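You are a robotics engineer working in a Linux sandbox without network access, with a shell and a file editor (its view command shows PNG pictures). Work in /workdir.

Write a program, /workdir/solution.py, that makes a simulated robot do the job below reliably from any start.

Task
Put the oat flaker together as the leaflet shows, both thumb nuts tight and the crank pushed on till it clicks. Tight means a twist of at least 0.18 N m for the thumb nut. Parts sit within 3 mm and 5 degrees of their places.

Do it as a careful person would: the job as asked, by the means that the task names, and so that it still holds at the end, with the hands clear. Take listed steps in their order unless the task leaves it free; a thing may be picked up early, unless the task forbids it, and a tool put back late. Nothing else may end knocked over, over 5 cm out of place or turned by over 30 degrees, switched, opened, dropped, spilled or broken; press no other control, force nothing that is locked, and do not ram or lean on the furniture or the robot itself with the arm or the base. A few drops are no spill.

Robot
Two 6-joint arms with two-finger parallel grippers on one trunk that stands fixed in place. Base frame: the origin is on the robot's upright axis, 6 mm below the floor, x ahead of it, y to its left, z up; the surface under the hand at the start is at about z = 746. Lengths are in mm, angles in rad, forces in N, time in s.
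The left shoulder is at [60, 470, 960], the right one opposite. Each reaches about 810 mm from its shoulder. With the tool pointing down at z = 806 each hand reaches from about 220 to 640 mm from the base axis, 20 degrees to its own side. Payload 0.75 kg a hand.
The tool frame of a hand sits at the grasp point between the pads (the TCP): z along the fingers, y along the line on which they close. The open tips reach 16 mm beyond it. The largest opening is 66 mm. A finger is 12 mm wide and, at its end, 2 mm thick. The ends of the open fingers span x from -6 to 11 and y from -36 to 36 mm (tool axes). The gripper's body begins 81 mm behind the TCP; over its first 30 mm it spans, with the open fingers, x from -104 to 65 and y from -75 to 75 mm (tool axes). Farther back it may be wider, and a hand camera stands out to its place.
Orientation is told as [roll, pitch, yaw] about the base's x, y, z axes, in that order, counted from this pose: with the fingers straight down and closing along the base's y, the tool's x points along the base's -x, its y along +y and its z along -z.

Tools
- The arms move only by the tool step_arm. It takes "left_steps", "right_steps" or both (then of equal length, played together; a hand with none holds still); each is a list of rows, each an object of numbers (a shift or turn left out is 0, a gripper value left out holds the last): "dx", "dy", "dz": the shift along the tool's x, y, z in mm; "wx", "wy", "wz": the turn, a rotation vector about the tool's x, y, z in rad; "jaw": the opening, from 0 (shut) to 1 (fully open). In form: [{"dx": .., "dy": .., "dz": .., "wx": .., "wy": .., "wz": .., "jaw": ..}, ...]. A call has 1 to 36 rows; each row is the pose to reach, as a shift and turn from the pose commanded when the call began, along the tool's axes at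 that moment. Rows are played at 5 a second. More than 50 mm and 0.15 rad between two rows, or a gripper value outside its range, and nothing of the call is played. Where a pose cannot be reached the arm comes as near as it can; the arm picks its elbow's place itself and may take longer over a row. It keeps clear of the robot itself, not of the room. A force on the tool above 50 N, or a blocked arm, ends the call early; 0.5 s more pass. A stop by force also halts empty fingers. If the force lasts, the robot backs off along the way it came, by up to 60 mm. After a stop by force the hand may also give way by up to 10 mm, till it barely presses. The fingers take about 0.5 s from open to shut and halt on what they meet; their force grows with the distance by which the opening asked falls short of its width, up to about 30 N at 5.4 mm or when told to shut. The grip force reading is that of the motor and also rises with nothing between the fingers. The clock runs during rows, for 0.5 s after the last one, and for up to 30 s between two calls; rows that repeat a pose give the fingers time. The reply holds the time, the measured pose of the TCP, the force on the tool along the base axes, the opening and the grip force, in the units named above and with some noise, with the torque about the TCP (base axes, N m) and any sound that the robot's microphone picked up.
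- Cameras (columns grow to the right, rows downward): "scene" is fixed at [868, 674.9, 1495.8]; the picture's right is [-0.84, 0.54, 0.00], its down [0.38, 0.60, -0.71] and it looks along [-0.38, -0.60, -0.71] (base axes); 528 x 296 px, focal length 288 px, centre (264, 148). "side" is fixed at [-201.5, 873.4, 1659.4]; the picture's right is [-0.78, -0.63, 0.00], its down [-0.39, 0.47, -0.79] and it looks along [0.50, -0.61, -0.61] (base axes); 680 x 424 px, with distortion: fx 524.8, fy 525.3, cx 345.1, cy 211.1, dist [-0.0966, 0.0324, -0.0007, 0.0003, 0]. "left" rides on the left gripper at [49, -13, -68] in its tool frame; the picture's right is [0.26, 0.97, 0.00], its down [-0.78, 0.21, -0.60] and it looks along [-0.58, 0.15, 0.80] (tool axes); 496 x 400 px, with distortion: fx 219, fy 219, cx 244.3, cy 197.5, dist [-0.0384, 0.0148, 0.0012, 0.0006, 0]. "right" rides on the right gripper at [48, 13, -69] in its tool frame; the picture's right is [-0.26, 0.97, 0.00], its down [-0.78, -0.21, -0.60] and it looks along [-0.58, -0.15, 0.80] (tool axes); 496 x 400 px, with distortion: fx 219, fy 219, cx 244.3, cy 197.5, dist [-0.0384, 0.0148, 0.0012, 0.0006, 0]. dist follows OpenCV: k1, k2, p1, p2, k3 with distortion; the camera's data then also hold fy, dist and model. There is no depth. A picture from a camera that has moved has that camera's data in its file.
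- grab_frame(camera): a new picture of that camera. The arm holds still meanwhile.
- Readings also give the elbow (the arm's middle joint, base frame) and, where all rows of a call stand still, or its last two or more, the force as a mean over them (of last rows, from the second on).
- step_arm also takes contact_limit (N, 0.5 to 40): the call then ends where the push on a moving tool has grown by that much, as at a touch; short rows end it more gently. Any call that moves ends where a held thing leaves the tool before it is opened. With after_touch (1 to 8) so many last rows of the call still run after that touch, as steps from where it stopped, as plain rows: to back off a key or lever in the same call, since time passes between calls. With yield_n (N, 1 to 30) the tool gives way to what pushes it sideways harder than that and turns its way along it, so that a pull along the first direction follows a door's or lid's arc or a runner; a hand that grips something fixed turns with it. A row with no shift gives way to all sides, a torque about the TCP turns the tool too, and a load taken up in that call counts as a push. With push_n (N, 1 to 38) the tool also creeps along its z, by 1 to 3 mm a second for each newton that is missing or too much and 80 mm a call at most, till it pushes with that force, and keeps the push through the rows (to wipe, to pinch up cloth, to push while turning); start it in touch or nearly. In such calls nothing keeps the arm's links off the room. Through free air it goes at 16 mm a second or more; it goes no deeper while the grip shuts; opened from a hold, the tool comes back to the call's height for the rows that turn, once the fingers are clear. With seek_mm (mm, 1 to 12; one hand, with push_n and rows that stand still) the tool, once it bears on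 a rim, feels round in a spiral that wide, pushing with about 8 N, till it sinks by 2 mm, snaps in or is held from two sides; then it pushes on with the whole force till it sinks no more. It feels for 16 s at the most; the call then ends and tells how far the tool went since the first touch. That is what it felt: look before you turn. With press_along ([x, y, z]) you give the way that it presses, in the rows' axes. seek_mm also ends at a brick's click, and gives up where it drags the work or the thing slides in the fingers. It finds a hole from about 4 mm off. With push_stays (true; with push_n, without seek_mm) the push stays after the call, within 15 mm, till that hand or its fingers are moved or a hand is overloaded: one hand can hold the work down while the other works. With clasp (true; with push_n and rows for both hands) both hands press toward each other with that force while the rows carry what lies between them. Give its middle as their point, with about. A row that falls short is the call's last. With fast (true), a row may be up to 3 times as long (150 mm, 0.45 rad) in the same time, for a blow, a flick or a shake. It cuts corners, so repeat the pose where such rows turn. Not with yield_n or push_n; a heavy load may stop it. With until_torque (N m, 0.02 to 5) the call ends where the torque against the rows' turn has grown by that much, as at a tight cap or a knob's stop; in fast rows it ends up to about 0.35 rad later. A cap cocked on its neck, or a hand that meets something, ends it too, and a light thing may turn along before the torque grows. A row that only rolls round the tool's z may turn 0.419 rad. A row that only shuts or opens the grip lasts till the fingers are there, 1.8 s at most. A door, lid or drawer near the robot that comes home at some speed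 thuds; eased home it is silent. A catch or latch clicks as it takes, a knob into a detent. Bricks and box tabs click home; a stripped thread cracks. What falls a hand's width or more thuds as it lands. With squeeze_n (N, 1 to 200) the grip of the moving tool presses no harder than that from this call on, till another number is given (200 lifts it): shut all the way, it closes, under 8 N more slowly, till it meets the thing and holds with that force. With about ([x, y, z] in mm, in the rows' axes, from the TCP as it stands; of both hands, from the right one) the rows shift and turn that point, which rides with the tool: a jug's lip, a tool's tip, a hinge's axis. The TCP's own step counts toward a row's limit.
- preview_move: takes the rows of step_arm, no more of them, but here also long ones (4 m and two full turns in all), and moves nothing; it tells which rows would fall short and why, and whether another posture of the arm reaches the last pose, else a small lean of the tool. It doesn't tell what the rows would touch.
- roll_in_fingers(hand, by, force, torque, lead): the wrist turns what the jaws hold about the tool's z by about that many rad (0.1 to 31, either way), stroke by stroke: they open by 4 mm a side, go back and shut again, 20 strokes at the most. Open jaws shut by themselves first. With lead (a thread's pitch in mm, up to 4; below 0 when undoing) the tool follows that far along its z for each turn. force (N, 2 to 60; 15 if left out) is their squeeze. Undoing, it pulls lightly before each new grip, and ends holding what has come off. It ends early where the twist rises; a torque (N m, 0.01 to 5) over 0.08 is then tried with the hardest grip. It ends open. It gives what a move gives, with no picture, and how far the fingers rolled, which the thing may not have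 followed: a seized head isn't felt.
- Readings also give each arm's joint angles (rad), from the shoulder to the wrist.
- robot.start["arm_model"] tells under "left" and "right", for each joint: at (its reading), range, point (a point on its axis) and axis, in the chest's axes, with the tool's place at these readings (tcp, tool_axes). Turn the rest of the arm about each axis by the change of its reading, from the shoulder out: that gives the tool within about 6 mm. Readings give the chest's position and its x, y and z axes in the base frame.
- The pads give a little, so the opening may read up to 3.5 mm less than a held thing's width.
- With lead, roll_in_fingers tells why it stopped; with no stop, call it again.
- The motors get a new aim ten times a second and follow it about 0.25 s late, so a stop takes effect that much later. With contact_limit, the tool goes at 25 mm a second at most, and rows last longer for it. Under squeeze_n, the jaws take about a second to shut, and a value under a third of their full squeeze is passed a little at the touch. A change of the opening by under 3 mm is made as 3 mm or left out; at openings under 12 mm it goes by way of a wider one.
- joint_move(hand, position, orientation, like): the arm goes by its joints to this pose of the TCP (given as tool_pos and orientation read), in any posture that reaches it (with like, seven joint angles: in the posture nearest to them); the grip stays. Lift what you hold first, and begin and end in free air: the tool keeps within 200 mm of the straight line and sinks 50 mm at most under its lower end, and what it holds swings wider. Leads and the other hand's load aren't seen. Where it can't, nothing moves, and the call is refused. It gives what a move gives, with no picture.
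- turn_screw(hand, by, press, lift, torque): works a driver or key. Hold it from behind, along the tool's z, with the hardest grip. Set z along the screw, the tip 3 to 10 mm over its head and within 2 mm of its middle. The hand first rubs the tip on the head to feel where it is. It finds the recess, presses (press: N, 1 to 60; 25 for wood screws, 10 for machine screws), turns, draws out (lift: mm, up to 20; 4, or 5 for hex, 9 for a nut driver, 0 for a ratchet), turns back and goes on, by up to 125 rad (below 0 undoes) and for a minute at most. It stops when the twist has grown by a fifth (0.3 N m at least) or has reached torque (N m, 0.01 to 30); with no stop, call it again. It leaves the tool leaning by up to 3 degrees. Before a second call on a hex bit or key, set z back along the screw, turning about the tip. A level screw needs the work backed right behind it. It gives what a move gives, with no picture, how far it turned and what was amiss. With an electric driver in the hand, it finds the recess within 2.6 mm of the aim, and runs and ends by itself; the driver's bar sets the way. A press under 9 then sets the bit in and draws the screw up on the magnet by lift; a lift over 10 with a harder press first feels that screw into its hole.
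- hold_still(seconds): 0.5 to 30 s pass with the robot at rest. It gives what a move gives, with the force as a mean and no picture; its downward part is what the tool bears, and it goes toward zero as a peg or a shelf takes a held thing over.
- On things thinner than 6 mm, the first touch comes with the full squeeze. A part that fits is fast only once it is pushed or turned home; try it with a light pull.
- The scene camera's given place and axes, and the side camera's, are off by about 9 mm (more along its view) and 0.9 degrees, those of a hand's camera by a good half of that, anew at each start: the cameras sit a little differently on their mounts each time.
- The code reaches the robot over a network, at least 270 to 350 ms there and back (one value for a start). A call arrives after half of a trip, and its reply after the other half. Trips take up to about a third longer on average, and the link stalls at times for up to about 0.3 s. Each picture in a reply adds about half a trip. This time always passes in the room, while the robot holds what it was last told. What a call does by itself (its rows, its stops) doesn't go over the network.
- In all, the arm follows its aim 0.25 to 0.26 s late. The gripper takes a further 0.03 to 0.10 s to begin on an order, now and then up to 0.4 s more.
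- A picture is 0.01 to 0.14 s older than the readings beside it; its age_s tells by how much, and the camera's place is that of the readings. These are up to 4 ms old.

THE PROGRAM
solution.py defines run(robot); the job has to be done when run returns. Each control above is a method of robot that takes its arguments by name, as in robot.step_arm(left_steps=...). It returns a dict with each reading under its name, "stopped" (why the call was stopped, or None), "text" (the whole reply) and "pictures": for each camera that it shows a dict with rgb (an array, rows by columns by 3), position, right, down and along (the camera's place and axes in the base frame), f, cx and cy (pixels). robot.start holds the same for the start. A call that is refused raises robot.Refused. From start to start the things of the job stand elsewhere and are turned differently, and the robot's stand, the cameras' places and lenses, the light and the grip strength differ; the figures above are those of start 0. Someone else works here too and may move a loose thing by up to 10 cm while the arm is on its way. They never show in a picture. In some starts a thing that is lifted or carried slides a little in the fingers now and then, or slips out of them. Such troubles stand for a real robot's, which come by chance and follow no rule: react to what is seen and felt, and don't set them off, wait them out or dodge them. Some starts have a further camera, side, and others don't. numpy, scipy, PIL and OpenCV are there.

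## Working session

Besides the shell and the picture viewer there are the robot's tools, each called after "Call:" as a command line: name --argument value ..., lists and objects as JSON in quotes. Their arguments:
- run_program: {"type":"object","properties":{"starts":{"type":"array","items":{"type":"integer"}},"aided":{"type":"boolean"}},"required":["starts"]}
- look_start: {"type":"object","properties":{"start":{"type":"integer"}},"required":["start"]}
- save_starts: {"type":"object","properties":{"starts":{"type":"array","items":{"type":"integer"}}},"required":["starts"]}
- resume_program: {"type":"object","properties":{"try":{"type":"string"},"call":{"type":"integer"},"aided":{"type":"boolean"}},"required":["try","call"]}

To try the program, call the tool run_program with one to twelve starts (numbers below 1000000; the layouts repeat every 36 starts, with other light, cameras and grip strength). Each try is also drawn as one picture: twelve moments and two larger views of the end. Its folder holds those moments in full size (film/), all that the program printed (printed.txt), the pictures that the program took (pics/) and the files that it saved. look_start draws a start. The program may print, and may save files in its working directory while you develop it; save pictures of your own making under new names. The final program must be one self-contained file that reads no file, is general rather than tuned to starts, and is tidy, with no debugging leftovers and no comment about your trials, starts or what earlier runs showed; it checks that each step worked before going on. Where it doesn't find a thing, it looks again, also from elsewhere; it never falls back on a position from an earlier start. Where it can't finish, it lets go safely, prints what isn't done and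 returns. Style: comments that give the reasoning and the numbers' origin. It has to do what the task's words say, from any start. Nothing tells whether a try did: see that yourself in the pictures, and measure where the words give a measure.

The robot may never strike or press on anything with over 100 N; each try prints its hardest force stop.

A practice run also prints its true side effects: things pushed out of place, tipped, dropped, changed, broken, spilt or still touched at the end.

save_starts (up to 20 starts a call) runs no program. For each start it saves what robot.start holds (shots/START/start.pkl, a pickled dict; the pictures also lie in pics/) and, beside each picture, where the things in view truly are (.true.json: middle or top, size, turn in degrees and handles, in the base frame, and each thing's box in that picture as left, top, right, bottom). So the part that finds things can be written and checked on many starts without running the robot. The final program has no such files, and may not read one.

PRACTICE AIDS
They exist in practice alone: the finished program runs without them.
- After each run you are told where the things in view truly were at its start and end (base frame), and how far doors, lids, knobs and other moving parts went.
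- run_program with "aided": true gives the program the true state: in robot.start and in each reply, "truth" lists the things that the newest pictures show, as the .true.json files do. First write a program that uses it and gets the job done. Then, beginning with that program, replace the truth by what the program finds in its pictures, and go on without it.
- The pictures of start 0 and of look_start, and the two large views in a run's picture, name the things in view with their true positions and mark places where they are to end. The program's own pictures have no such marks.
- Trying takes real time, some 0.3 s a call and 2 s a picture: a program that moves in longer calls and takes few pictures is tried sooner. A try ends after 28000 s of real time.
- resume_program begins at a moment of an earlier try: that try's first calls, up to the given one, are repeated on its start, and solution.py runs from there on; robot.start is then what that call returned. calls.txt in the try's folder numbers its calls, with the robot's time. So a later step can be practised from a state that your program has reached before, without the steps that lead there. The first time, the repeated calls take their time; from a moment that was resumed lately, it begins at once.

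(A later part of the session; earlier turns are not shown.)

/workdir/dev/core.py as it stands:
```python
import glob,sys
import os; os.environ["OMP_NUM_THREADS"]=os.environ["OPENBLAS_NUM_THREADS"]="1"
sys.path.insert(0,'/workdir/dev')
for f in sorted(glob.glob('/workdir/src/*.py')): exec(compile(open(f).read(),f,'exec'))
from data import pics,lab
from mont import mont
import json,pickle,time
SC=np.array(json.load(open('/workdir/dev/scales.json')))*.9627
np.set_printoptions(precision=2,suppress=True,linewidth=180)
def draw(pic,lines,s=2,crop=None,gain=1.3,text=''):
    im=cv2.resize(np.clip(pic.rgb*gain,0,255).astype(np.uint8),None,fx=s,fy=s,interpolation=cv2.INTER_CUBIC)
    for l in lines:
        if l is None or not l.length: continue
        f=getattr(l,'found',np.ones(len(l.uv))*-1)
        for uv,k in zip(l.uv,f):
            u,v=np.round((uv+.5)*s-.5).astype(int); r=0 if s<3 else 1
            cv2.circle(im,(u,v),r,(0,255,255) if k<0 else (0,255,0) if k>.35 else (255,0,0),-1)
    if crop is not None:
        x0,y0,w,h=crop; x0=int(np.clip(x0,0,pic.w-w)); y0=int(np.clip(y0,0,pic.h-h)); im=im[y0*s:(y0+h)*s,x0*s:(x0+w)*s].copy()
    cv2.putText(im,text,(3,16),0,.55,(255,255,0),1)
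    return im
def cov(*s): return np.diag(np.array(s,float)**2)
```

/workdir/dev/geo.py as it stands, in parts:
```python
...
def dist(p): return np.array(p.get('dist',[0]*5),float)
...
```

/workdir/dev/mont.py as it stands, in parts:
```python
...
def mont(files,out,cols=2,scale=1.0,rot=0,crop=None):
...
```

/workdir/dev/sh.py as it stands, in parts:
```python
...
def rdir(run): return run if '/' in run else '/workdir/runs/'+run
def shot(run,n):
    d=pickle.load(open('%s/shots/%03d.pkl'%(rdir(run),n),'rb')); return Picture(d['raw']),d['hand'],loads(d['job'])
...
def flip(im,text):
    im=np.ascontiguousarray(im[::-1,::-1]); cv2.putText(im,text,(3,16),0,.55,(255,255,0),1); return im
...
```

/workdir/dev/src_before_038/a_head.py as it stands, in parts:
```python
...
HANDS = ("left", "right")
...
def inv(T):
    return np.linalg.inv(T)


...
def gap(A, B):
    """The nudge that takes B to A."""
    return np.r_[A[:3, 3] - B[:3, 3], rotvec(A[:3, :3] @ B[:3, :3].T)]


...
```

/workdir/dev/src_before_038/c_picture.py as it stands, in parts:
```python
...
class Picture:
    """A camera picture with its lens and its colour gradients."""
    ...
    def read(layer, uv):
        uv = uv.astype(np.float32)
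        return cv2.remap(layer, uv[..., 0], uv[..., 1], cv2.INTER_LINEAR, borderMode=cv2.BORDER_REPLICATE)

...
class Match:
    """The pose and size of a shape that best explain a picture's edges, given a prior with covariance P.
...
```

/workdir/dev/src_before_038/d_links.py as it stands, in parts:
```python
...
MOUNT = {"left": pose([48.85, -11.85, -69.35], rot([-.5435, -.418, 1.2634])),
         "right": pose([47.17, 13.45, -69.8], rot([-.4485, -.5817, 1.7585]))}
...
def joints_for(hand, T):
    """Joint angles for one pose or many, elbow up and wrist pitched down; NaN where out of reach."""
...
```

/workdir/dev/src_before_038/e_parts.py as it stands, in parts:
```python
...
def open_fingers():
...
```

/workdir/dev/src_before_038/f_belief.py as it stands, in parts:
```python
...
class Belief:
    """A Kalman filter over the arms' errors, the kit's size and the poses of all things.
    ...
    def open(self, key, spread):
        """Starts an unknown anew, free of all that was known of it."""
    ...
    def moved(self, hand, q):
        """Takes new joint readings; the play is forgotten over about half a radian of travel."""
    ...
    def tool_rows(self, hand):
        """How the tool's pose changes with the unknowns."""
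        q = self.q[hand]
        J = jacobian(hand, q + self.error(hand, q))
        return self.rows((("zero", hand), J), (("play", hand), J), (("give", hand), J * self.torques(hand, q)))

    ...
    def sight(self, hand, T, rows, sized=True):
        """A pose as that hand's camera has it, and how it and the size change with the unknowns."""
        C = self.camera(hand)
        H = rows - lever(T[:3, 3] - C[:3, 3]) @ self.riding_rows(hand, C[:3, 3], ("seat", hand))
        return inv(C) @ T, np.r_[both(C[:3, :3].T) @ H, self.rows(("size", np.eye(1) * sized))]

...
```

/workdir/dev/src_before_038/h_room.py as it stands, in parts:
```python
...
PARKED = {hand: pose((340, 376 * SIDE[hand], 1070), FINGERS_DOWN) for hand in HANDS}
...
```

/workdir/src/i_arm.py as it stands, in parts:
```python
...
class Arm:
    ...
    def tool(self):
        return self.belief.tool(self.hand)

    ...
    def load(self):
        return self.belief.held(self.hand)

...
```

View /workdir/dev/m.png

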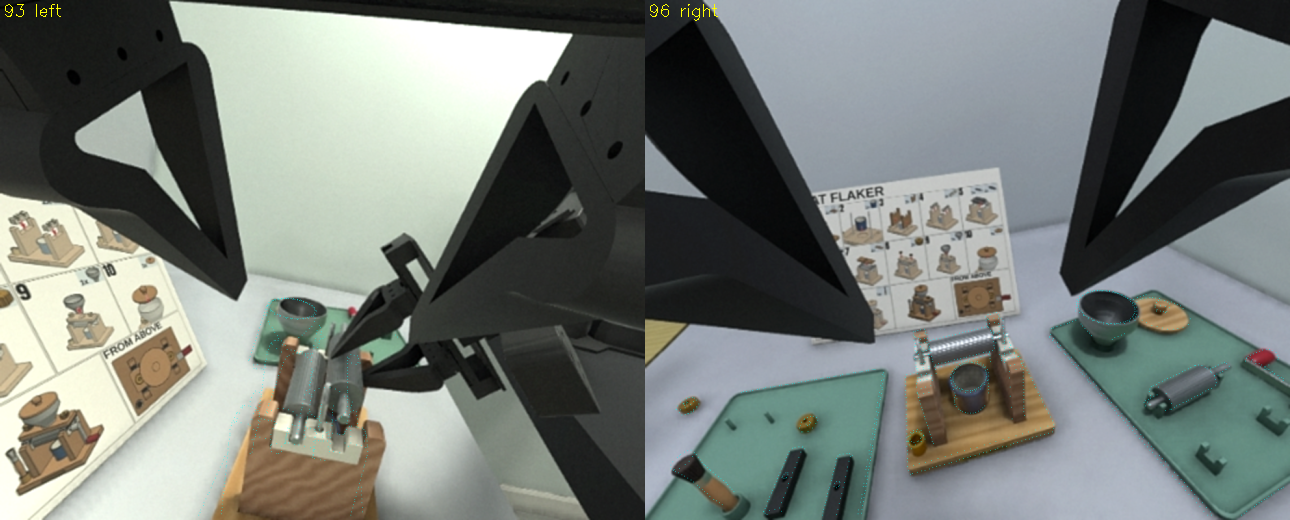

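```bash
cd /workdir/dev; sed -n '/def check_seat/,/def refresh/p;/def find_base/,/def green_oblong/p' ../src/j_scout.py; sed -n '/def view_rows\|def expect\|def match/,$p' ../src/f_belief.py; python -c "
import json; print(json.load(open('scales.json'))[33]*.9627)"
```

```text
    def check_seat(self, arm, pic):
        """The open fingers in the picture tell how the camera sits on the hand."""
        belief, hand = self.belief, arm.hand
        if self.seated[hand] < 3 and arm.width > 65.5:
            M, H = belief.sight(hand, arm.tool, belief.tool_rows(hand), sized=False)
            match = Match(pic, open_fingers(), M, 1.0, H @ belief.P @ H.T + belief.FLOOR / 4, tries=8)
            if match.share > .6 and match.surprise < 5:
                belief.accept(match, M, H, 1.0)
                self.seated[hand] += 1

    def refresh(self, arm, pic, body, *extras):
    def find_base(self):
        arm, belief = self.arms["right"], self.belief
        for x, y in ((370, -85), (300, -130), (340, -20), (400, -200), (450, -150), (300, -60)):
            arm.travel(pose((x, y, 1070), leaning(.3, 20 * DEG)))
            pic = arm.look()
            self.check_seat(arm, pic)
            view = View(belief, "right", pic)
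            # the table is at about 746, give or take the robot's stand and the uncorrected arm
            rough = view.guesses("base", np.eye(4), spots_about(pose((490, -60, 760)), (200, 240), 8),
                                 np.arange(-24, 25, 6) * DEG, view.unexplained())
            P = np.diag(np.square((12, 12, 20, .05, .05, .06)))
            matches = [view.match(SHAPES["base"], T, P) for T in distinct(SHAPES["base"], rough, 6)]
            for match in sorted(matches, key=lambda m: -m.share):
                if match.share > .5 and match.seen > .6 and view.paint("base", match) > .6:
                    T = view.camera @ match.T
                    self.base = belief.add(Body("base", level(T[:3, 3], yaw_of(T))), (40, 40, 30, .0005, .0005, .15))
                    belief.take("right", self.base, match)
                    self.room.frame = self.base.T
                    return
        raise Trouble("the base is not to be seen")

    def calibrate(self, arm):
        """Views of the base from several sides tell the joints' zero errors apart from the base's place."""
        self.arms[OTHER[arm.hand]].park()
        inward, good, self.room.unseen = -SIDE[arm.hand], 0, 170
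        for turn, tilt, roll in ((0, 25, 0), (.7, 5, 0), (-.8, 35, 0), (-.2, 55, 1.3), (.3, 45, -1), (-.4, 15, .5),
                                 (0, 40, 0), (.5, 25, 0)):
            arm.view(self.on_base((0, 0, 40)), 215, turn * inward, tilt * DEG, roll * inward)
            pic = arm.look()
            self.check_seat(arm, pic)
            match = self.belief.match(arm.hand, pic, self.base, tries=4 if good > 1 else 12)
            if match.share > .52 and match.seen > .5:
                self.belief.take(arm.hand, self.base, match)
                self.room.frame = self.base.T
                good += 1
            if good >= 5:
                return
        if good < 3:
            raise Trouble(f"the {arm.hand} camera can't make out the base")

    def green_oblong(self, views, side):
    def match(self, hand, pic, body, extra=0.0, tries=4):
        """Looks for a body near where it is expected; `extra` is further doubt about its pose."""
        M, H = self.sight(hand, self.where(body), self.body_rows(body))
        further = H[:, self.slots[body]] * extra
        P = H @ self.P @ H.T + further @ further.T + self.FLOOR
        return Match(pic, body.shape, M, self.size, P, self.covers(hand, [body]), tries)

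    def take(self, hand, body, match):
        self.accept(match, *self.sight(hand, self.where(body), self.body_rows(body)), self.size)


0.9273522414329041
```

```bash
cd /workdir/dev; python - <<'E'
import json,glob,re
S=json.load(open('scales.json'))
for r in sorted(glob.glob('/workdir/runs/03[357]_*')):
    n=int(r.split('start')[1]); k=S[n%36]*.9627
    print(n,*['%+.0f'%(100*(float(x)-k)) for x in re.findall(r' size (\S+)',open(r+'/log.txt').read())],end='; ')
E
echo; awk '$1<=24' ../runs/037_start33/log.txt | grep -E "PIC|match base" | sed -E 's/ +/ /g' | cut -c1-110 | head -24;  awk '$1>24 && $1<=53' ../runs/037_start33/log.txt | grep -E -A1 "PIC .* left" | grep match | sed -E 's/ +/ /g' | cut -c1-110 | head -8
```

```text
0 +0 +0; 10 -0 -0; 12 +0 -1; 14 -1 -1; 2 -0 -0; 20 +0 +0; 22 +0 -1; 28 -1 -1; 29 +0 +0; 3 -0 -0; 32 -0 +3504 +1504 +3504 +1504 +3504 +3504 +3504 +1504 +3504 -0; 8 -1 -1; 1 -0 -0; 11 +0 +0; 12 +0 -1; 13 -0 -0; 15 +0 +0; 17 -0 -0; 19 -0 -0; 21 -0 -0; 4 +1 -0; 5 -0 -0; 7 -0 -0; 9 -1 -1; 16 -0 -0; 18 -1 -1; 23 -0 -0; 24 -0 -0; 25 -1 -1; 26 -0 -0; 27 -0 -0; 30 -0 -0; 31 -1 -1; 33 -3 -2; 34 -0 -0; 35 +0 -1; 
 4 6.4 PIC 0 right
 6 9.9 PIC 1 right
 6 9.9 match base share 0.75 len 1792 seen 0.81 sur 2.2 [-12.76 0.73 6.27] [-0.09 1.04 0.59]
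 8 13.4 PIC 2 right
 8 13.4 match base share 0.76 len 1615 seen 0.78 sur 1.3 [-1.21 -1.57 0.78] [-0.11 -0.08 -0.04]
 10 18.3 PIC 3 right
 10 18.3 match base share 0.79 len 1652 seen 0.74 sur 0.8 [-0.53 -0.5 0.46] [ 0.01 -0.07 0.01]
 12 21.9 PIC 4 right
 12 21.9 match base share 0.77 len 1502 seen 0.88 sur 0.7 [-0.3 -0.29 -0.11] [0. 0.08 0.02]
 14 28.5 PIC 5 right
 14 28.5 match base share 0.77 len 1457 seen 0.85 sur 0.6 [ 0.05 -0.23 -0.15] [-0.01 -0.06 -0.05]
 16 33.4 PIC 6 right
 18 36.5 PIC 7 right
 20 39.3 PIC 8 right
 22 42.7 PIC 9 right
 22 42.7 match base share 0.69 len 1190 seen 0.45 sur 0.8 [ 1.06 0.02 -0.11] [ 0.03 -0.08 -0.08]
 25 76.1 match base share 0.77 len 1702 seen 0.87 sur 5.4 [ 12.27 -27.05 0.89] [-3.53 -1.27 6.44]
 27 79.5 match base share 0.39 len 1650 seen 0.76 sur 6.1 [-3.62 -5.88 7.44] [-1.13 -0.61 -0.36]
 29 84.5 match base share 0.76 len 1795 seen 0.82 sur 7.0 [-1.91 7.81 0.99] [ 0.44 1.42 -0.15]
 31 88.1 match base share 0.74 len 1625 seen 0.90 sur 3.3 [-2.44 1.11 -0.44] [-0.25 0.38 -0.37]
 33 94.7 match base share 0.36 len 1615 seen 0.89 sur 3.2 [ 0.05 -3.31 1.38] [-0.34 -0.22 0.05]
 35 100.2 match base share 0.73 len 1752 seen 0.93 sur 2.4 [ 0.73 -1.71 0.6 ] [-0.04 -0.14 -0.14]
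 37 103.9 match base share 0.77 len 1552 seen 0.72 sur 5.4 [-3.81 -2.67 -0.46] [ 0.01 -0.03 0.03]
 45 117.4 match base share 0.29 len 1320 seen 0.49 sur 2.7 [-0.93 0.54 -0.58] [-0.01 0.01 -0.08]
```

```bash
cd /workdir/dev; cat > t47.py <<'E'
from sh import *
ims=[]
run='037_start33'
j0=shot(run,9)[2]; B=j0.belief
for n in (10,11,12,13):
    pic,h,j=shot(run,n); B.moved(h,j.belief.q[h])
    M,H=B.sight(h,B.tool(h),B.tool_rows(h),sized=False)
    for wide in (1,4):
        m=Match(pic,open_fingers(),M,1.0,wide*H@B.P@H.T+B.FLOOR/4,tries=8)
        print(n,h,pic.f,pic.c,pic.dist[:2],j.belief.jaws[h],'share %.2f sur %.1f'%(m.share,m.surprise),gap(inv(m.T),MOUNT[h])*[1,1,1,1e3,1e3,1e3],j.scout.seated)
        if n==10: ims.append(flip(draw(pic,[m.line],1),''))
mont([cv2.resize(i,None,fx=1.3,fy=1.3) for i in ims],'m.png',2)
E
python t47.py
```

```text
10 left [219. 219.] [244.3 197.5] [-0.04  0.01] 65.9 share 0.84 sur 3.8 [ -2.18  -6.72   2.24  -3.9   -5.58 -29.22] {'left': 0, 'right': 3}
10 left [219. 219.] [244.3 197.5] [-0.04  0.01] 65.9 share 0.85 sur 2.0 [ -2.23  -6.96   2.38  -5.74  -6.1  -31.17] {'left': 0, 'right': 3}
11 left [219. 219.] [244.3 197.5] [-0.04  0.01] 65.9 share 0.87 sur 3.9 [ 1.48  3.   -4.26 12.25 -8.82 28.96] {'left': 1, 'right': 3}
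11 left [219. 219.] [244.3 197.5] [-0.04  0.01] 65.9 share 0.88 sur 2.1 [ 1.56  3.36 -4.3  15.08 -9.52 31.3 ] {'left': 1, 'right': 3}
12 left [219. 219.] [244.3 197.5] [-0.04  0.01] 65.9 share 0.87 sur 3.8 [ -2.12  -6.73   2.42  -4.32  -6.82 -29.06] {'left': 2, 'right': 3}
12 left [219. 219.] [244.3 197.5] [-0.04  0.01] 65.9 share 0.88 sur 2.0 [ -2.16  -6.92   2.54  -5.73  -7.2  -30.57] {'left': 2, 'right': 3}
13 left [219. 219.] [244.3 197.5] [-0.04  0.01] 65.9 share 0.84 sur 3.6 [ -2.07  -6.53   2.32  -2.72  -7.06 -27.48] {'left': 3, 'right': 3}
13 left [219. 219.] [244.3 197.5] [-0.04  0.01] 65.9 share 0.84 sur 2.0 [ -2.06  -6.76   2.54  -4.71  -8.45 -29.23] {'left': 3, 'right': 3}
```

View /workdir/dev/m.png

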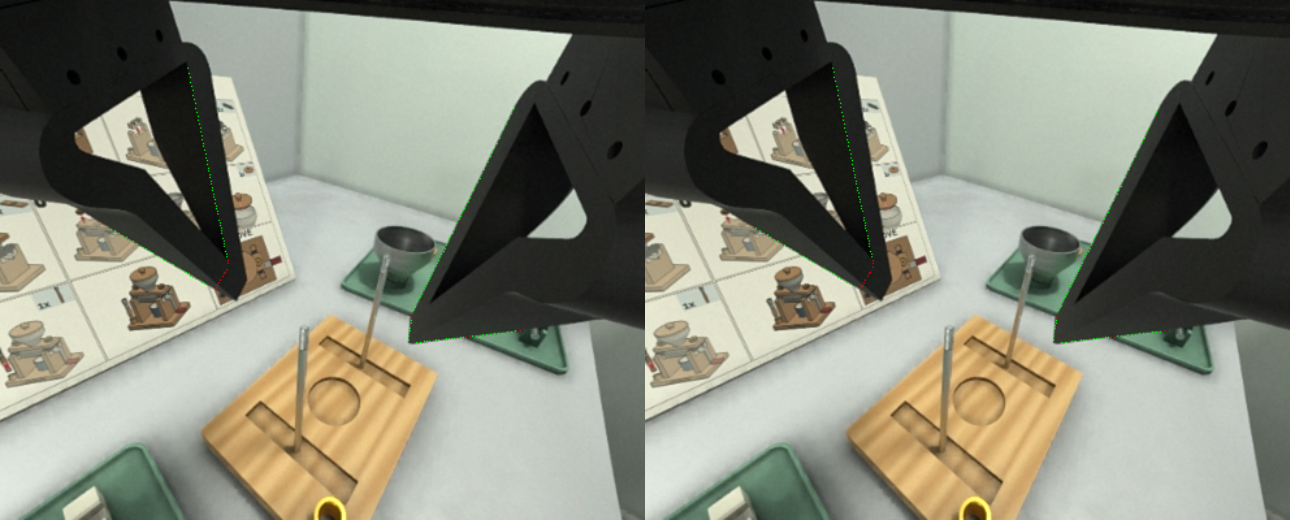

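```bash
cd /workdir/dev; sed -n 20,27p ../src/c_picture.py; sed -n 49,55p ../src/c_picture.py; cat > t48.py <<'E'
from sh import *
np.set_printoptions(precision=1,suppress=True,linewidth=200)
def seat(data,h,clip,wide=1):
    B=Belief(); B.q[h]=joints_for(h,PARKED[h])
    if clip: data=dict(data,rgb=np.maximum(data['rgb'],clip*np.percentile(data['rgb'],85)))
    M,H=B.sight(h,B.tool(h),B.tool_rows(h),sized=False)
    m=Match(Picture(data),open_fingers(),M,1.0,wide*H@B.P@H.T+B.FLOOR/4,tries=8)
    return np.r_[gap(inv(m.T),MOUNT[h])*[1,1,1,1e3,1e3,1e3],m.share,m.surprise]
if __name__=='__main__':
  for n in (10,11,12,13):
    print(n,seat(pickle.load(open(rdir('037_start33')+'/shots/%03d.pkl'%n,'rb'))['raw'],'left',.35))
  O=[];R=[]
  for r in sorted(glob.glob('/workdir/runs/03[357]_*')):
    for h in HANDS:
        D=[d['raw'] for d in (pickle.load(open(r+'/shots/%03d.pkl'%n,'rb')) for n in range(20)) if d['hand']==h][:3]
        a,b=(np.array([seat(d,h,c) for d in D]) for c in (0,.35)); O.append(np.c_[b,a-b])
        g=D[0]['rgb'].mean(2); R.append(np.percentile(g[330:390,20:80],95)/np.percentile(D[0]['rgb'],85))
        if abs(a-b)[:,:3].max()>1 or np.ptp(b[:,:3],axis=0).max()>1 or b[:,6].min()<.7: print(r[-11:],h,'\n',a[:,[1,5,6]].ravel(),'\n',b[:,[1,5,6]].ravel())
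  O=np.concatenate(O); print(np.median(O,0),'\n',O[:,:8].std(0),O[:,7].max(),np.percentile(R,[0,50,100])*10)
E
python t48.py
```

```text
        layers = cv2.GaussianBlur(self.rgb.astype(np.float32), (0, 0), .7) @ mix.T
        layers[..., 1:] = cv2.GaussianBlur(np.ascontiguousarray(layers[..., 1:]), (0, 0), .7)
        # contrast is taken against the brightness nearby, so that a shadowed edge counts as a lit one does
        near = cv2.GaussianBlur(layers[..., 0], (0, 0), 5)[..., None] + 25
        self.gx = cv2.Sobel(layers, cv2.CV_32F, 1, 0) / 8 / near
        self.gy = cv2.Sobel(layers, cv2.CV_32F, 0, 1) / 8 / near
        self.maps = {}


    @staticmethod
    def clarity(across, along):
        """0 to 1 from squared gradients; wood grain gives about 0.02 a pixel, a real edge 0.05 and more."""
        e = np.maximum(across - 2 * along, 0)
        return e / (e + .035 ** 2)

10 [  3.6  -2.1 -12.    4.8  -8.7   3.7   0.9   3.4]
11 [  3.7  -2.  -11.9   5.4  -9.5   4.1   0.9   3.4]
12 [  3.7  -1.9 -11.9   5.4 -10.1   5.2   0.9   3.4]
13 [  3.6  -2.  -12.3   5.1  -8.    5.    0.8   3.4]
/033_start2 left 
 [-1.7  9.6  0.9 -1.7  9.5  0.8 -1.7 10.2  0.9] 
 [ -6.2 -11.    0.8  -6.2 -10.3   0.8  -6.   -8.7   0.9]
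033_start29 right 
 [  0.8   5.    1.   -4.3 -20.8   0.8   0.7   4.4   0.9] 
 [0.8 4.9 0.9 1.  6.3 0.8 0.7 4.  0.9]
033_start32 right 
 [-3.8  6.5  0.9 -3.9  6.1  0.9 -3.8  6.8  0.9] 
 [-3.7  6.6  0.9 -3.8  7.1  0.7 -3.8  6.7  0.9]
/035_start1 left 
 [ -0.2  -0.1   0.9  -0.2   0.1   0.9  -3.4 -10.8   0.6] 
 [ -0.2   0.3   0.8  -0.2  -0.1   0.8  -1.8 -17.3   0.8]
/035_start9 left 
 [0.6 4.7 0.9 0.6 5.3 0.9 0.7 6.1 1. ] 
 [0.5 4.3 0.8 0.6 5.3 0.9 0.7 7.  0.9]
037_start16 left 
 [-6.  -9.1  0.9 -0.7 21.2  0.8 -5.8 -7.4  0.9] 
 [ -6.3 -11.2   0.9  -6.1 -10.    0.8  -5.9  -7.9   0.9]
037_start16 right 
 [  4.3   9.4   1.    4.3   9.5   0.9  -0.7 -15.8   0.8] 
 [4.3 9.3 0.9 4.2 8.9 0.9 4.3 8.8 0.8]
037_start30 left 
 [ 1.2 -1.9  0.9  1.3 -1.2  0.9  1.3 -1.1  0.9] 
 [ 1.3 -2.3  0.8  1.2 -1.6  0.8  1.3 -0.9  0.9]
037_start30 right 
 [ -2.8  10.4   0.9  -8.2 -17.7   0.8  -2.8  10.    0.9] 
 [-2.7 10.6  0.9 -2.5 12.4  0.9 -2.8 10.2  0.8]
037_start33 left 
 [ -6.7 -29.2   0.8   3.   29.    0.9  -6.7 -29.1   0.9] 
 [-2.1  3.7  0.9 -2.   4.1  0.9 -1.9  5.2  0.9]
037_start34 right 
 [  5.1  -1.3   1.    5.1  -0.8   0.9   0.5 -23.6   0.8] 
 [ 5.1 -1.4  1.   5.2 -0.4  0.9  5.1 -0.9  0.8]
[-0.4 -0.5 -0.9 -2.1  0.4  1.3  0.9  1.8 -0.1 -0.   0.5 -0.2 -0.2 -0.   0.  -0. ] 
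 [3.9 3.3 4.5 4.7 5.1 5.1 0.1 0.7] 3.995410899149176 [ 1.5  9.8 11.1]
```

```bash
cd /workdir && ls && ls src dev && wc -l src/* && cat dev/mk.sh && cat dev/hooks.py
```

```text
__pycache__
dev
pics
runs
shots
solution.py
src
start0
dev:
G.json
bases.py
bases.txt
bundle.py
cal.pkl
cmp.py
core.py
data.py
dry.py
e1.py
e2.py
e28.py
e29.py
e3.py
e4.py
e5.py
ed.py
ent.py
ex1.py
ex2.py
ex3.py
ex4.py
ex5.py
fake.py
fitparts.py
fric.pkl
geo.py
hooks.py
lg.sh
lib0.py
lib1.py
m.png
m1.png
m2.png
m_scene.png
m_side.png
mk.sh
models0.py
models1.py
mont.py
moved.py
nut.py
old_g_search.py
old_j_scout.py
one.py
prep_011_start1.pkl
prep_011_start10.pkl
prep_011_start14.pkl
prep_011_start2.pkl
prep_011_start3.pkl
prep_011_start4.pkl
prep_011_start5.pkl
prep_011_start7.pkl
prep_011_start8.pkl
prep_011_start9.pkl
probe_rows.pkl
scales.json
sh.py
src_before_028
src_before_032
src_before_034
src_before_035
src_before_038
synth.py
t1.py
t10.py
t11.py
t12.py
t13.py
t14.py
t15.py
t16.py
t17.py
t18.py
t19.py
t2.py
t20.py
t21.py
t22.py
t23.py
t24.py
t25.py
t26.py
t27.py
t3.py
t30.py
t31.py
t32.py
t33.py
t34.py
t35.py
t36.py
t37.py
t38.py
t39.py
t4.py
t40.py
t41.py
t42.py
t43.py
t44.py
t45.py
t46.py
t47.py
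t48.py
t5.py
t6.py
t7.py
t8.py
t9.py
tr.sh
truth.py
v.py
x1.py
x2.py
x3.py
x4.py
x5.py
x6.py
x7.py
x8.py
x9.py

src:
a_head.py
b_shape.py
c_picture.py
d_links.py
e_parts.py
f_belief.py
g_search.py
h_room.py
i_arm.py
j_scout.py
k_plan.py
l_steps.py
m_fit.py
n_nut.py
o_crank.py
z_run.py
   107 src/a_head.py
   145 src/b_shape.py
   228 src/c_picture.py
    75 src/d_links.py
   188 src/e_parts.py
   182 src/f_belief.py
   171 src/g_search.py
   120 src/h_room.py
   295 src/i_arm.py
   345 src/j_scout.py
   210 src/k_plan.py
    70 src/l_steps.py
   294 src/m_fit.py
   121 src/n_nut.py
    88 src/o_crank.py
   132 src/z_run.py
  2771 total
#!/bin/bash
# usage: mk.sh [extra.py ...]  -> solution.py with dev hooks
cd /workdir; cat src/*.py dev/hooks.py "$@" > solution.py; python -m py_compile solution.py
# ======== development hooks (not part of the final program)
import pickle as _pk, time as _tm, traceback as _tb, sys as _sys, io as _io, os as _os
np.set_printoptions(precision=2,suppress=True,linewidth=200)
_NS=globals(); _S=dict(n=0,pics=0,t=0,job=None,log=None,shots=[],cpu=_tm.process_time())
def LOG(*a):
    if _S['log'] is None: _S['log']=open('log.txt','w')
    _S['log'].write('%4d %6.1f '%(_S['n'],_S['t'])+' '.join(('%.2f'%x if isinstance(x,float) else str(x)) for x in a)+'\n'); _S['log'].flush()
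class _P(_pk.Pickler):
    def persistent_id(s,o):
        if isinstance(o,type) and _NS.get(o.__name__) is o: return ('c',o.__name__)
        if isinstance(o,Shape):
            for k,v in SHAPES.items():
                if v is o: return ('s',k)
        if isinstance(o,_Spy) or type(o).__name__ in('Robot','Fake'): return ('r',0)
class _U(_pk.Unpickler):
    def persistent_load(s,p): return _NS[p[1]] if p[0]=='c' else SHAPES[p[1]] if p[0]=='s' else _S.get('robot')
def _dumps(o): f=_io.BytesIO(); _P(f).dump(o); return f.getvalue()
def _loads(b): return _U(_io.BytesIO(b)).load()
class _Cap(BaseException): pass
class _Spy:
    def __init__(s,r): s._r=r; s.start=r.start; s.Refused=r.Refused
    def __getattr__(s,name):
        def call(**k):
            if _S['t']>_NS.get('CAP',3400): LOG('CAPPED'); raise _Cap()
            try: r=getattr(s._r,name)(**k)
            except s.Refused as e: LOG('REFUSED',name,e); raise
            finally: _S['n']+=1
            _S['t']=r.get('time_s',_S['t']); _S['last']=r if name!='grab_frame' else _S.get('last')
            if name=='grab_frame': _S['raw']=r['pictures'][k['camera']]; _S['truth']=r.get('truth')
            odd=[l for l in r.get('text','').split('\n') if l and not l.startswith(('time_s','left_','right_','chest','stops so far','left joints allow','right joints allow'))]
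            if odd and name!='grab_frame': LOG('TEXT',name,' | '.join(odd))
            return r
        return call
def _wrap(cls,name,before=None,after=None):
    f=getattr(cls,name)
    def g(*a,**k):
        if before: before(*a,**k)
        r=f(*a,**k)
        if after: after(r,*a,**k)
        return r
    setattr(cls,name,g)
def _looked(pic,arm):
    pic.n=_S['pics']; _S['pics']+=1; LOG('PIC',pic.n,arm.hand)
    for t in _S.get('truth') or []:
        if _S.get('kind') and t['name'].endswith(_S['kind']): LOG('  TRUTH',t['name'],t['centre'],'yaw',t.get('yaw'),'tilt',t.get('tilt'),t.get('foot_top_z'))
    _os.makedirs('shots',exist_ok=True); _pk.dump(dict(raw=_S['raw'],hand=arm.hand,job=_dumps(_S['job']),n=_S['n']),open('shots/%03d.pkl'%pic.n,'wb'))
_wrap(Arm,'look',after=_looked)
def _matched(m,B,h,pic,body,*a,**k):
    if m.share>0 and (body.hand or m.seen>.3):
        C=B.camera(h); d=gap(C@m.T,B.where(body))
        LOG('  match',body.kind+('*' if body.hand else ''),'share %.2f len %d seen %.2f sur %.1f'%(m.share,m.length,m.seen,m.surprise),d[:3],d[3:]/DEG)
_wrap(Belief,'match',after=_matched)
_wrap(Sighting,'__init__',after=lambda r,s,kind,T,spread,views,*a: len(views)>1 and s.merit>.4 and LOG('  sighting',kind,'%.2f w%.1f p%.2f'%(s.merit,s.weight,s.paint),np.round(s.T[:3,3])))
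_wrap(Scout,'forget',before=lambda s,b: LOG('FORGET',b.kind))
_wrap(Fitter,'take',before=lambda s,l: LOG('TAKE',l.body.kind,l.hand,'cost %.1f tilt %.0f w %.1f'%(l.cost,math.acos(np.clip(-l.tool[2,2],-1,1))/DEG,l.width),'spot',None if l.spot is None else np.round(l.spot[:3,3])))
_wrap(Fitter,'check_load',after=lambda r,s,arm,*o: LOG('  load',gap(arm.load.T,np.eye(4))[:3],'doubt',s.belief.doubt(arm.load)*[1,1,1,57,57,57]))
_wrap(Arm,'grip',after=lambda r,arm,*a,**k: LOG('  grip',arm.hand,'%.1f -> %.1f'%(arm.opening,arm.width)))
_wrap(Job,'attempt',before=lambda job,step: _check('attempt '+step.name))
_wrap(Job,'attempt',before=lambda job,step: _S.update(kind=step.kind))
def _followed(r,arm,path,speed,*a,**k):
    d=gap(arm.tool,tool_at(arm.hand,path[-1])); LOG('  move',arm.hand,'v%d'%np.max(speed),'to',np.round(arm.tool[:3,3],1),'err',np.round(d[:3],1),np.round(d[3:]/DEG,1),'w %.1f'%arm.width,'F',_S['last'][arm.hand+'_ft_force'])
    if arm.sure: open('joints.txt','a').write(repr((arm.hand,arm.aim.tolist(),arm.belief.q[arm.hand].tolist(),list(_S['last'][arm.hand+'_ft_force'])+list(_S['last'][arm.hand+'_moment']),arm.load and arm.load.kind))+'\n')
_wrap(Arm,'follow',after=_followed)
def _report(job):
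    B=job.belief; LOG('size',B.size)
    for h in HANDS: LOG(h,'zero',B['zero',h]*1e3,'give',B['give',h]*1e3,'seat',B['seat',h]*[1,1,1,1e3,1e3,1e3],'learnt',np.round(job.arms[h].learnt.ravel()*1e3))
    for b in B.bodies: T=B.where(b); LOG('BODY',b.kind,np.round(carry(T,b.shape.middle*B.size),1),'yaw %.0f tilt %.1f'%(yaw_of(T)/DEG,math.acos(min(1,T[2,2]))/DEG),'fitted' if b.fitted else '')
def _check(name): _os.makedirs('cp',exist_ok=True); _pk.dump(dict(job=_dumps(_S['job']),n=_S['n']),open('cp/%04d.pkl'%_S['n'],'wb')); LOG('CHECKPOINT',name,'cpu %.0f'%(_tm.process_time()-_S['cpu']))
_wrap(Job,'__init__',before=lambda job,robot: _S.update(job=job))
_wrap(Job,'prepare',after=lambda r,job: (_report(job),_check('prepared')))
def _upgrade(job):
    for a in job.arms.values():
        for k,v in dict(hold=0.,dropped=None,heard='',prop=np.zeros(6),squeeze=200,squeeze_told=200,arms=job.arms,mounts=[]).items(): a.__dict__.setdefault(k,v)
    job.scout.__dict__.setdefault('strayed',False); job.room.__dict__.setdefault('shyness',5.); job.room.__dict__.setdefault('behind',0.); job.fitter.__dict__.setdefault('taken_from',None); job.fitter.__dict__.setdefault('taken_with',None); job.__dict__.setdefault('doubts',[])
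    new={s.name:s for s in leaflet()}
    for s in job.steps: s.__dict__.update({k:v for k,v in new[s.name].__dict__.items() if k not in('body','done','turns') or k not in s.__dict__})
_wrap(Scout,'track_flaker',after=lambda r,s,*a: r and LOG('SLID',a[2].kind,s.base.T[:3,3],yaw_of(s.base.T)/DEG))
_wrap(Scout,'find_flaker',before=lambda s,*a: LOG('STRAYED'))
def _guard(cls,name):
    f=getattr(cls,name)
    def g(*a,**k):
        try: return f(*a,**k)
        except Trouble: raise
        except Exception as e: LOG('BUG Error',_tb.format_exc()[-900:]); raise Trouble('bug')
    setattr(cls,name,g)
_guard(Job,'attempt'); _guard(Fitter,'clear')
_run=run
def run(robot):
    _S['robot']=spy=_Spy(robot)
    try:
        if 'RESUME' in _NS:
            cp=_pk.load(open(RESUME,'rb')); _S['n']=cp['n']; _S['job']=job=_loads(cp['job']); _S['last']=robot.start; _upgrade(job); job.arms['left'].note(robot.start); resumed(job)
        else: _run(spy)
    except _Cap: print('capped')
    except Exception: LOG(_tb.format_exc()); print(_tb.format_exc()[-700:])
    finally:
        if _S['job']: _report(_S['job']); _check('end')
def _nearest(arm,q):
    R=arm.room; B=arm.belief; T=tool_at(arm.hand,q)[None]; o=max(arm.width,arm.opening); out=[]
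    for b,th in zip([b.kind for b in B.bodies if not b.hand]+['furniture','deck'],R.things()):
        out.append((R.beside(T,o,[th],30)[0],'hand-'+b))
        if arm.load: out.append((apart(arm.load.shape,T@arm.load.T,B.size,*th,30)[0],'load-'+b))
    return '%.1f %s (all %.1f) at %s'%(*min(out),arm.gaps([q])[0],np.round(T[0,:3,3]))
_route=Arm.route
def _route2(arm,T,*a):
    seen=[]; g=arm.gaps
    def gaps(path,cap=20): r=g(path,cap); seen.append((path,r)); return r
    arm.gaps=gaps
    try: return _route(arm,T,*a)
    except NoWay:
        del arm.gaps
        for path,r in seen[:3*a[0]]: LOG('   NOROUTE',len(path),_nearest(arm,path[int(np.argmin(r))]) if np.isfinite(path).all() else 'nan')
        LOG('   NOROUTE q',arm.joints,joints_for(arm.hand,T)); raise
    finally: arm.__dict__.pop('gaps',None)
Arm.route=_route2
_slide=Arm.slide
def _slide2(arm,T,*a,**k):
    try: return _slide(arm,T,*a,**k)
    except NoWay: LOG('   NOLINE',arm.joints,joints_for(arm.hand,T),gap(T,arm.tool)); raise
Arm.slide=_slide2
```

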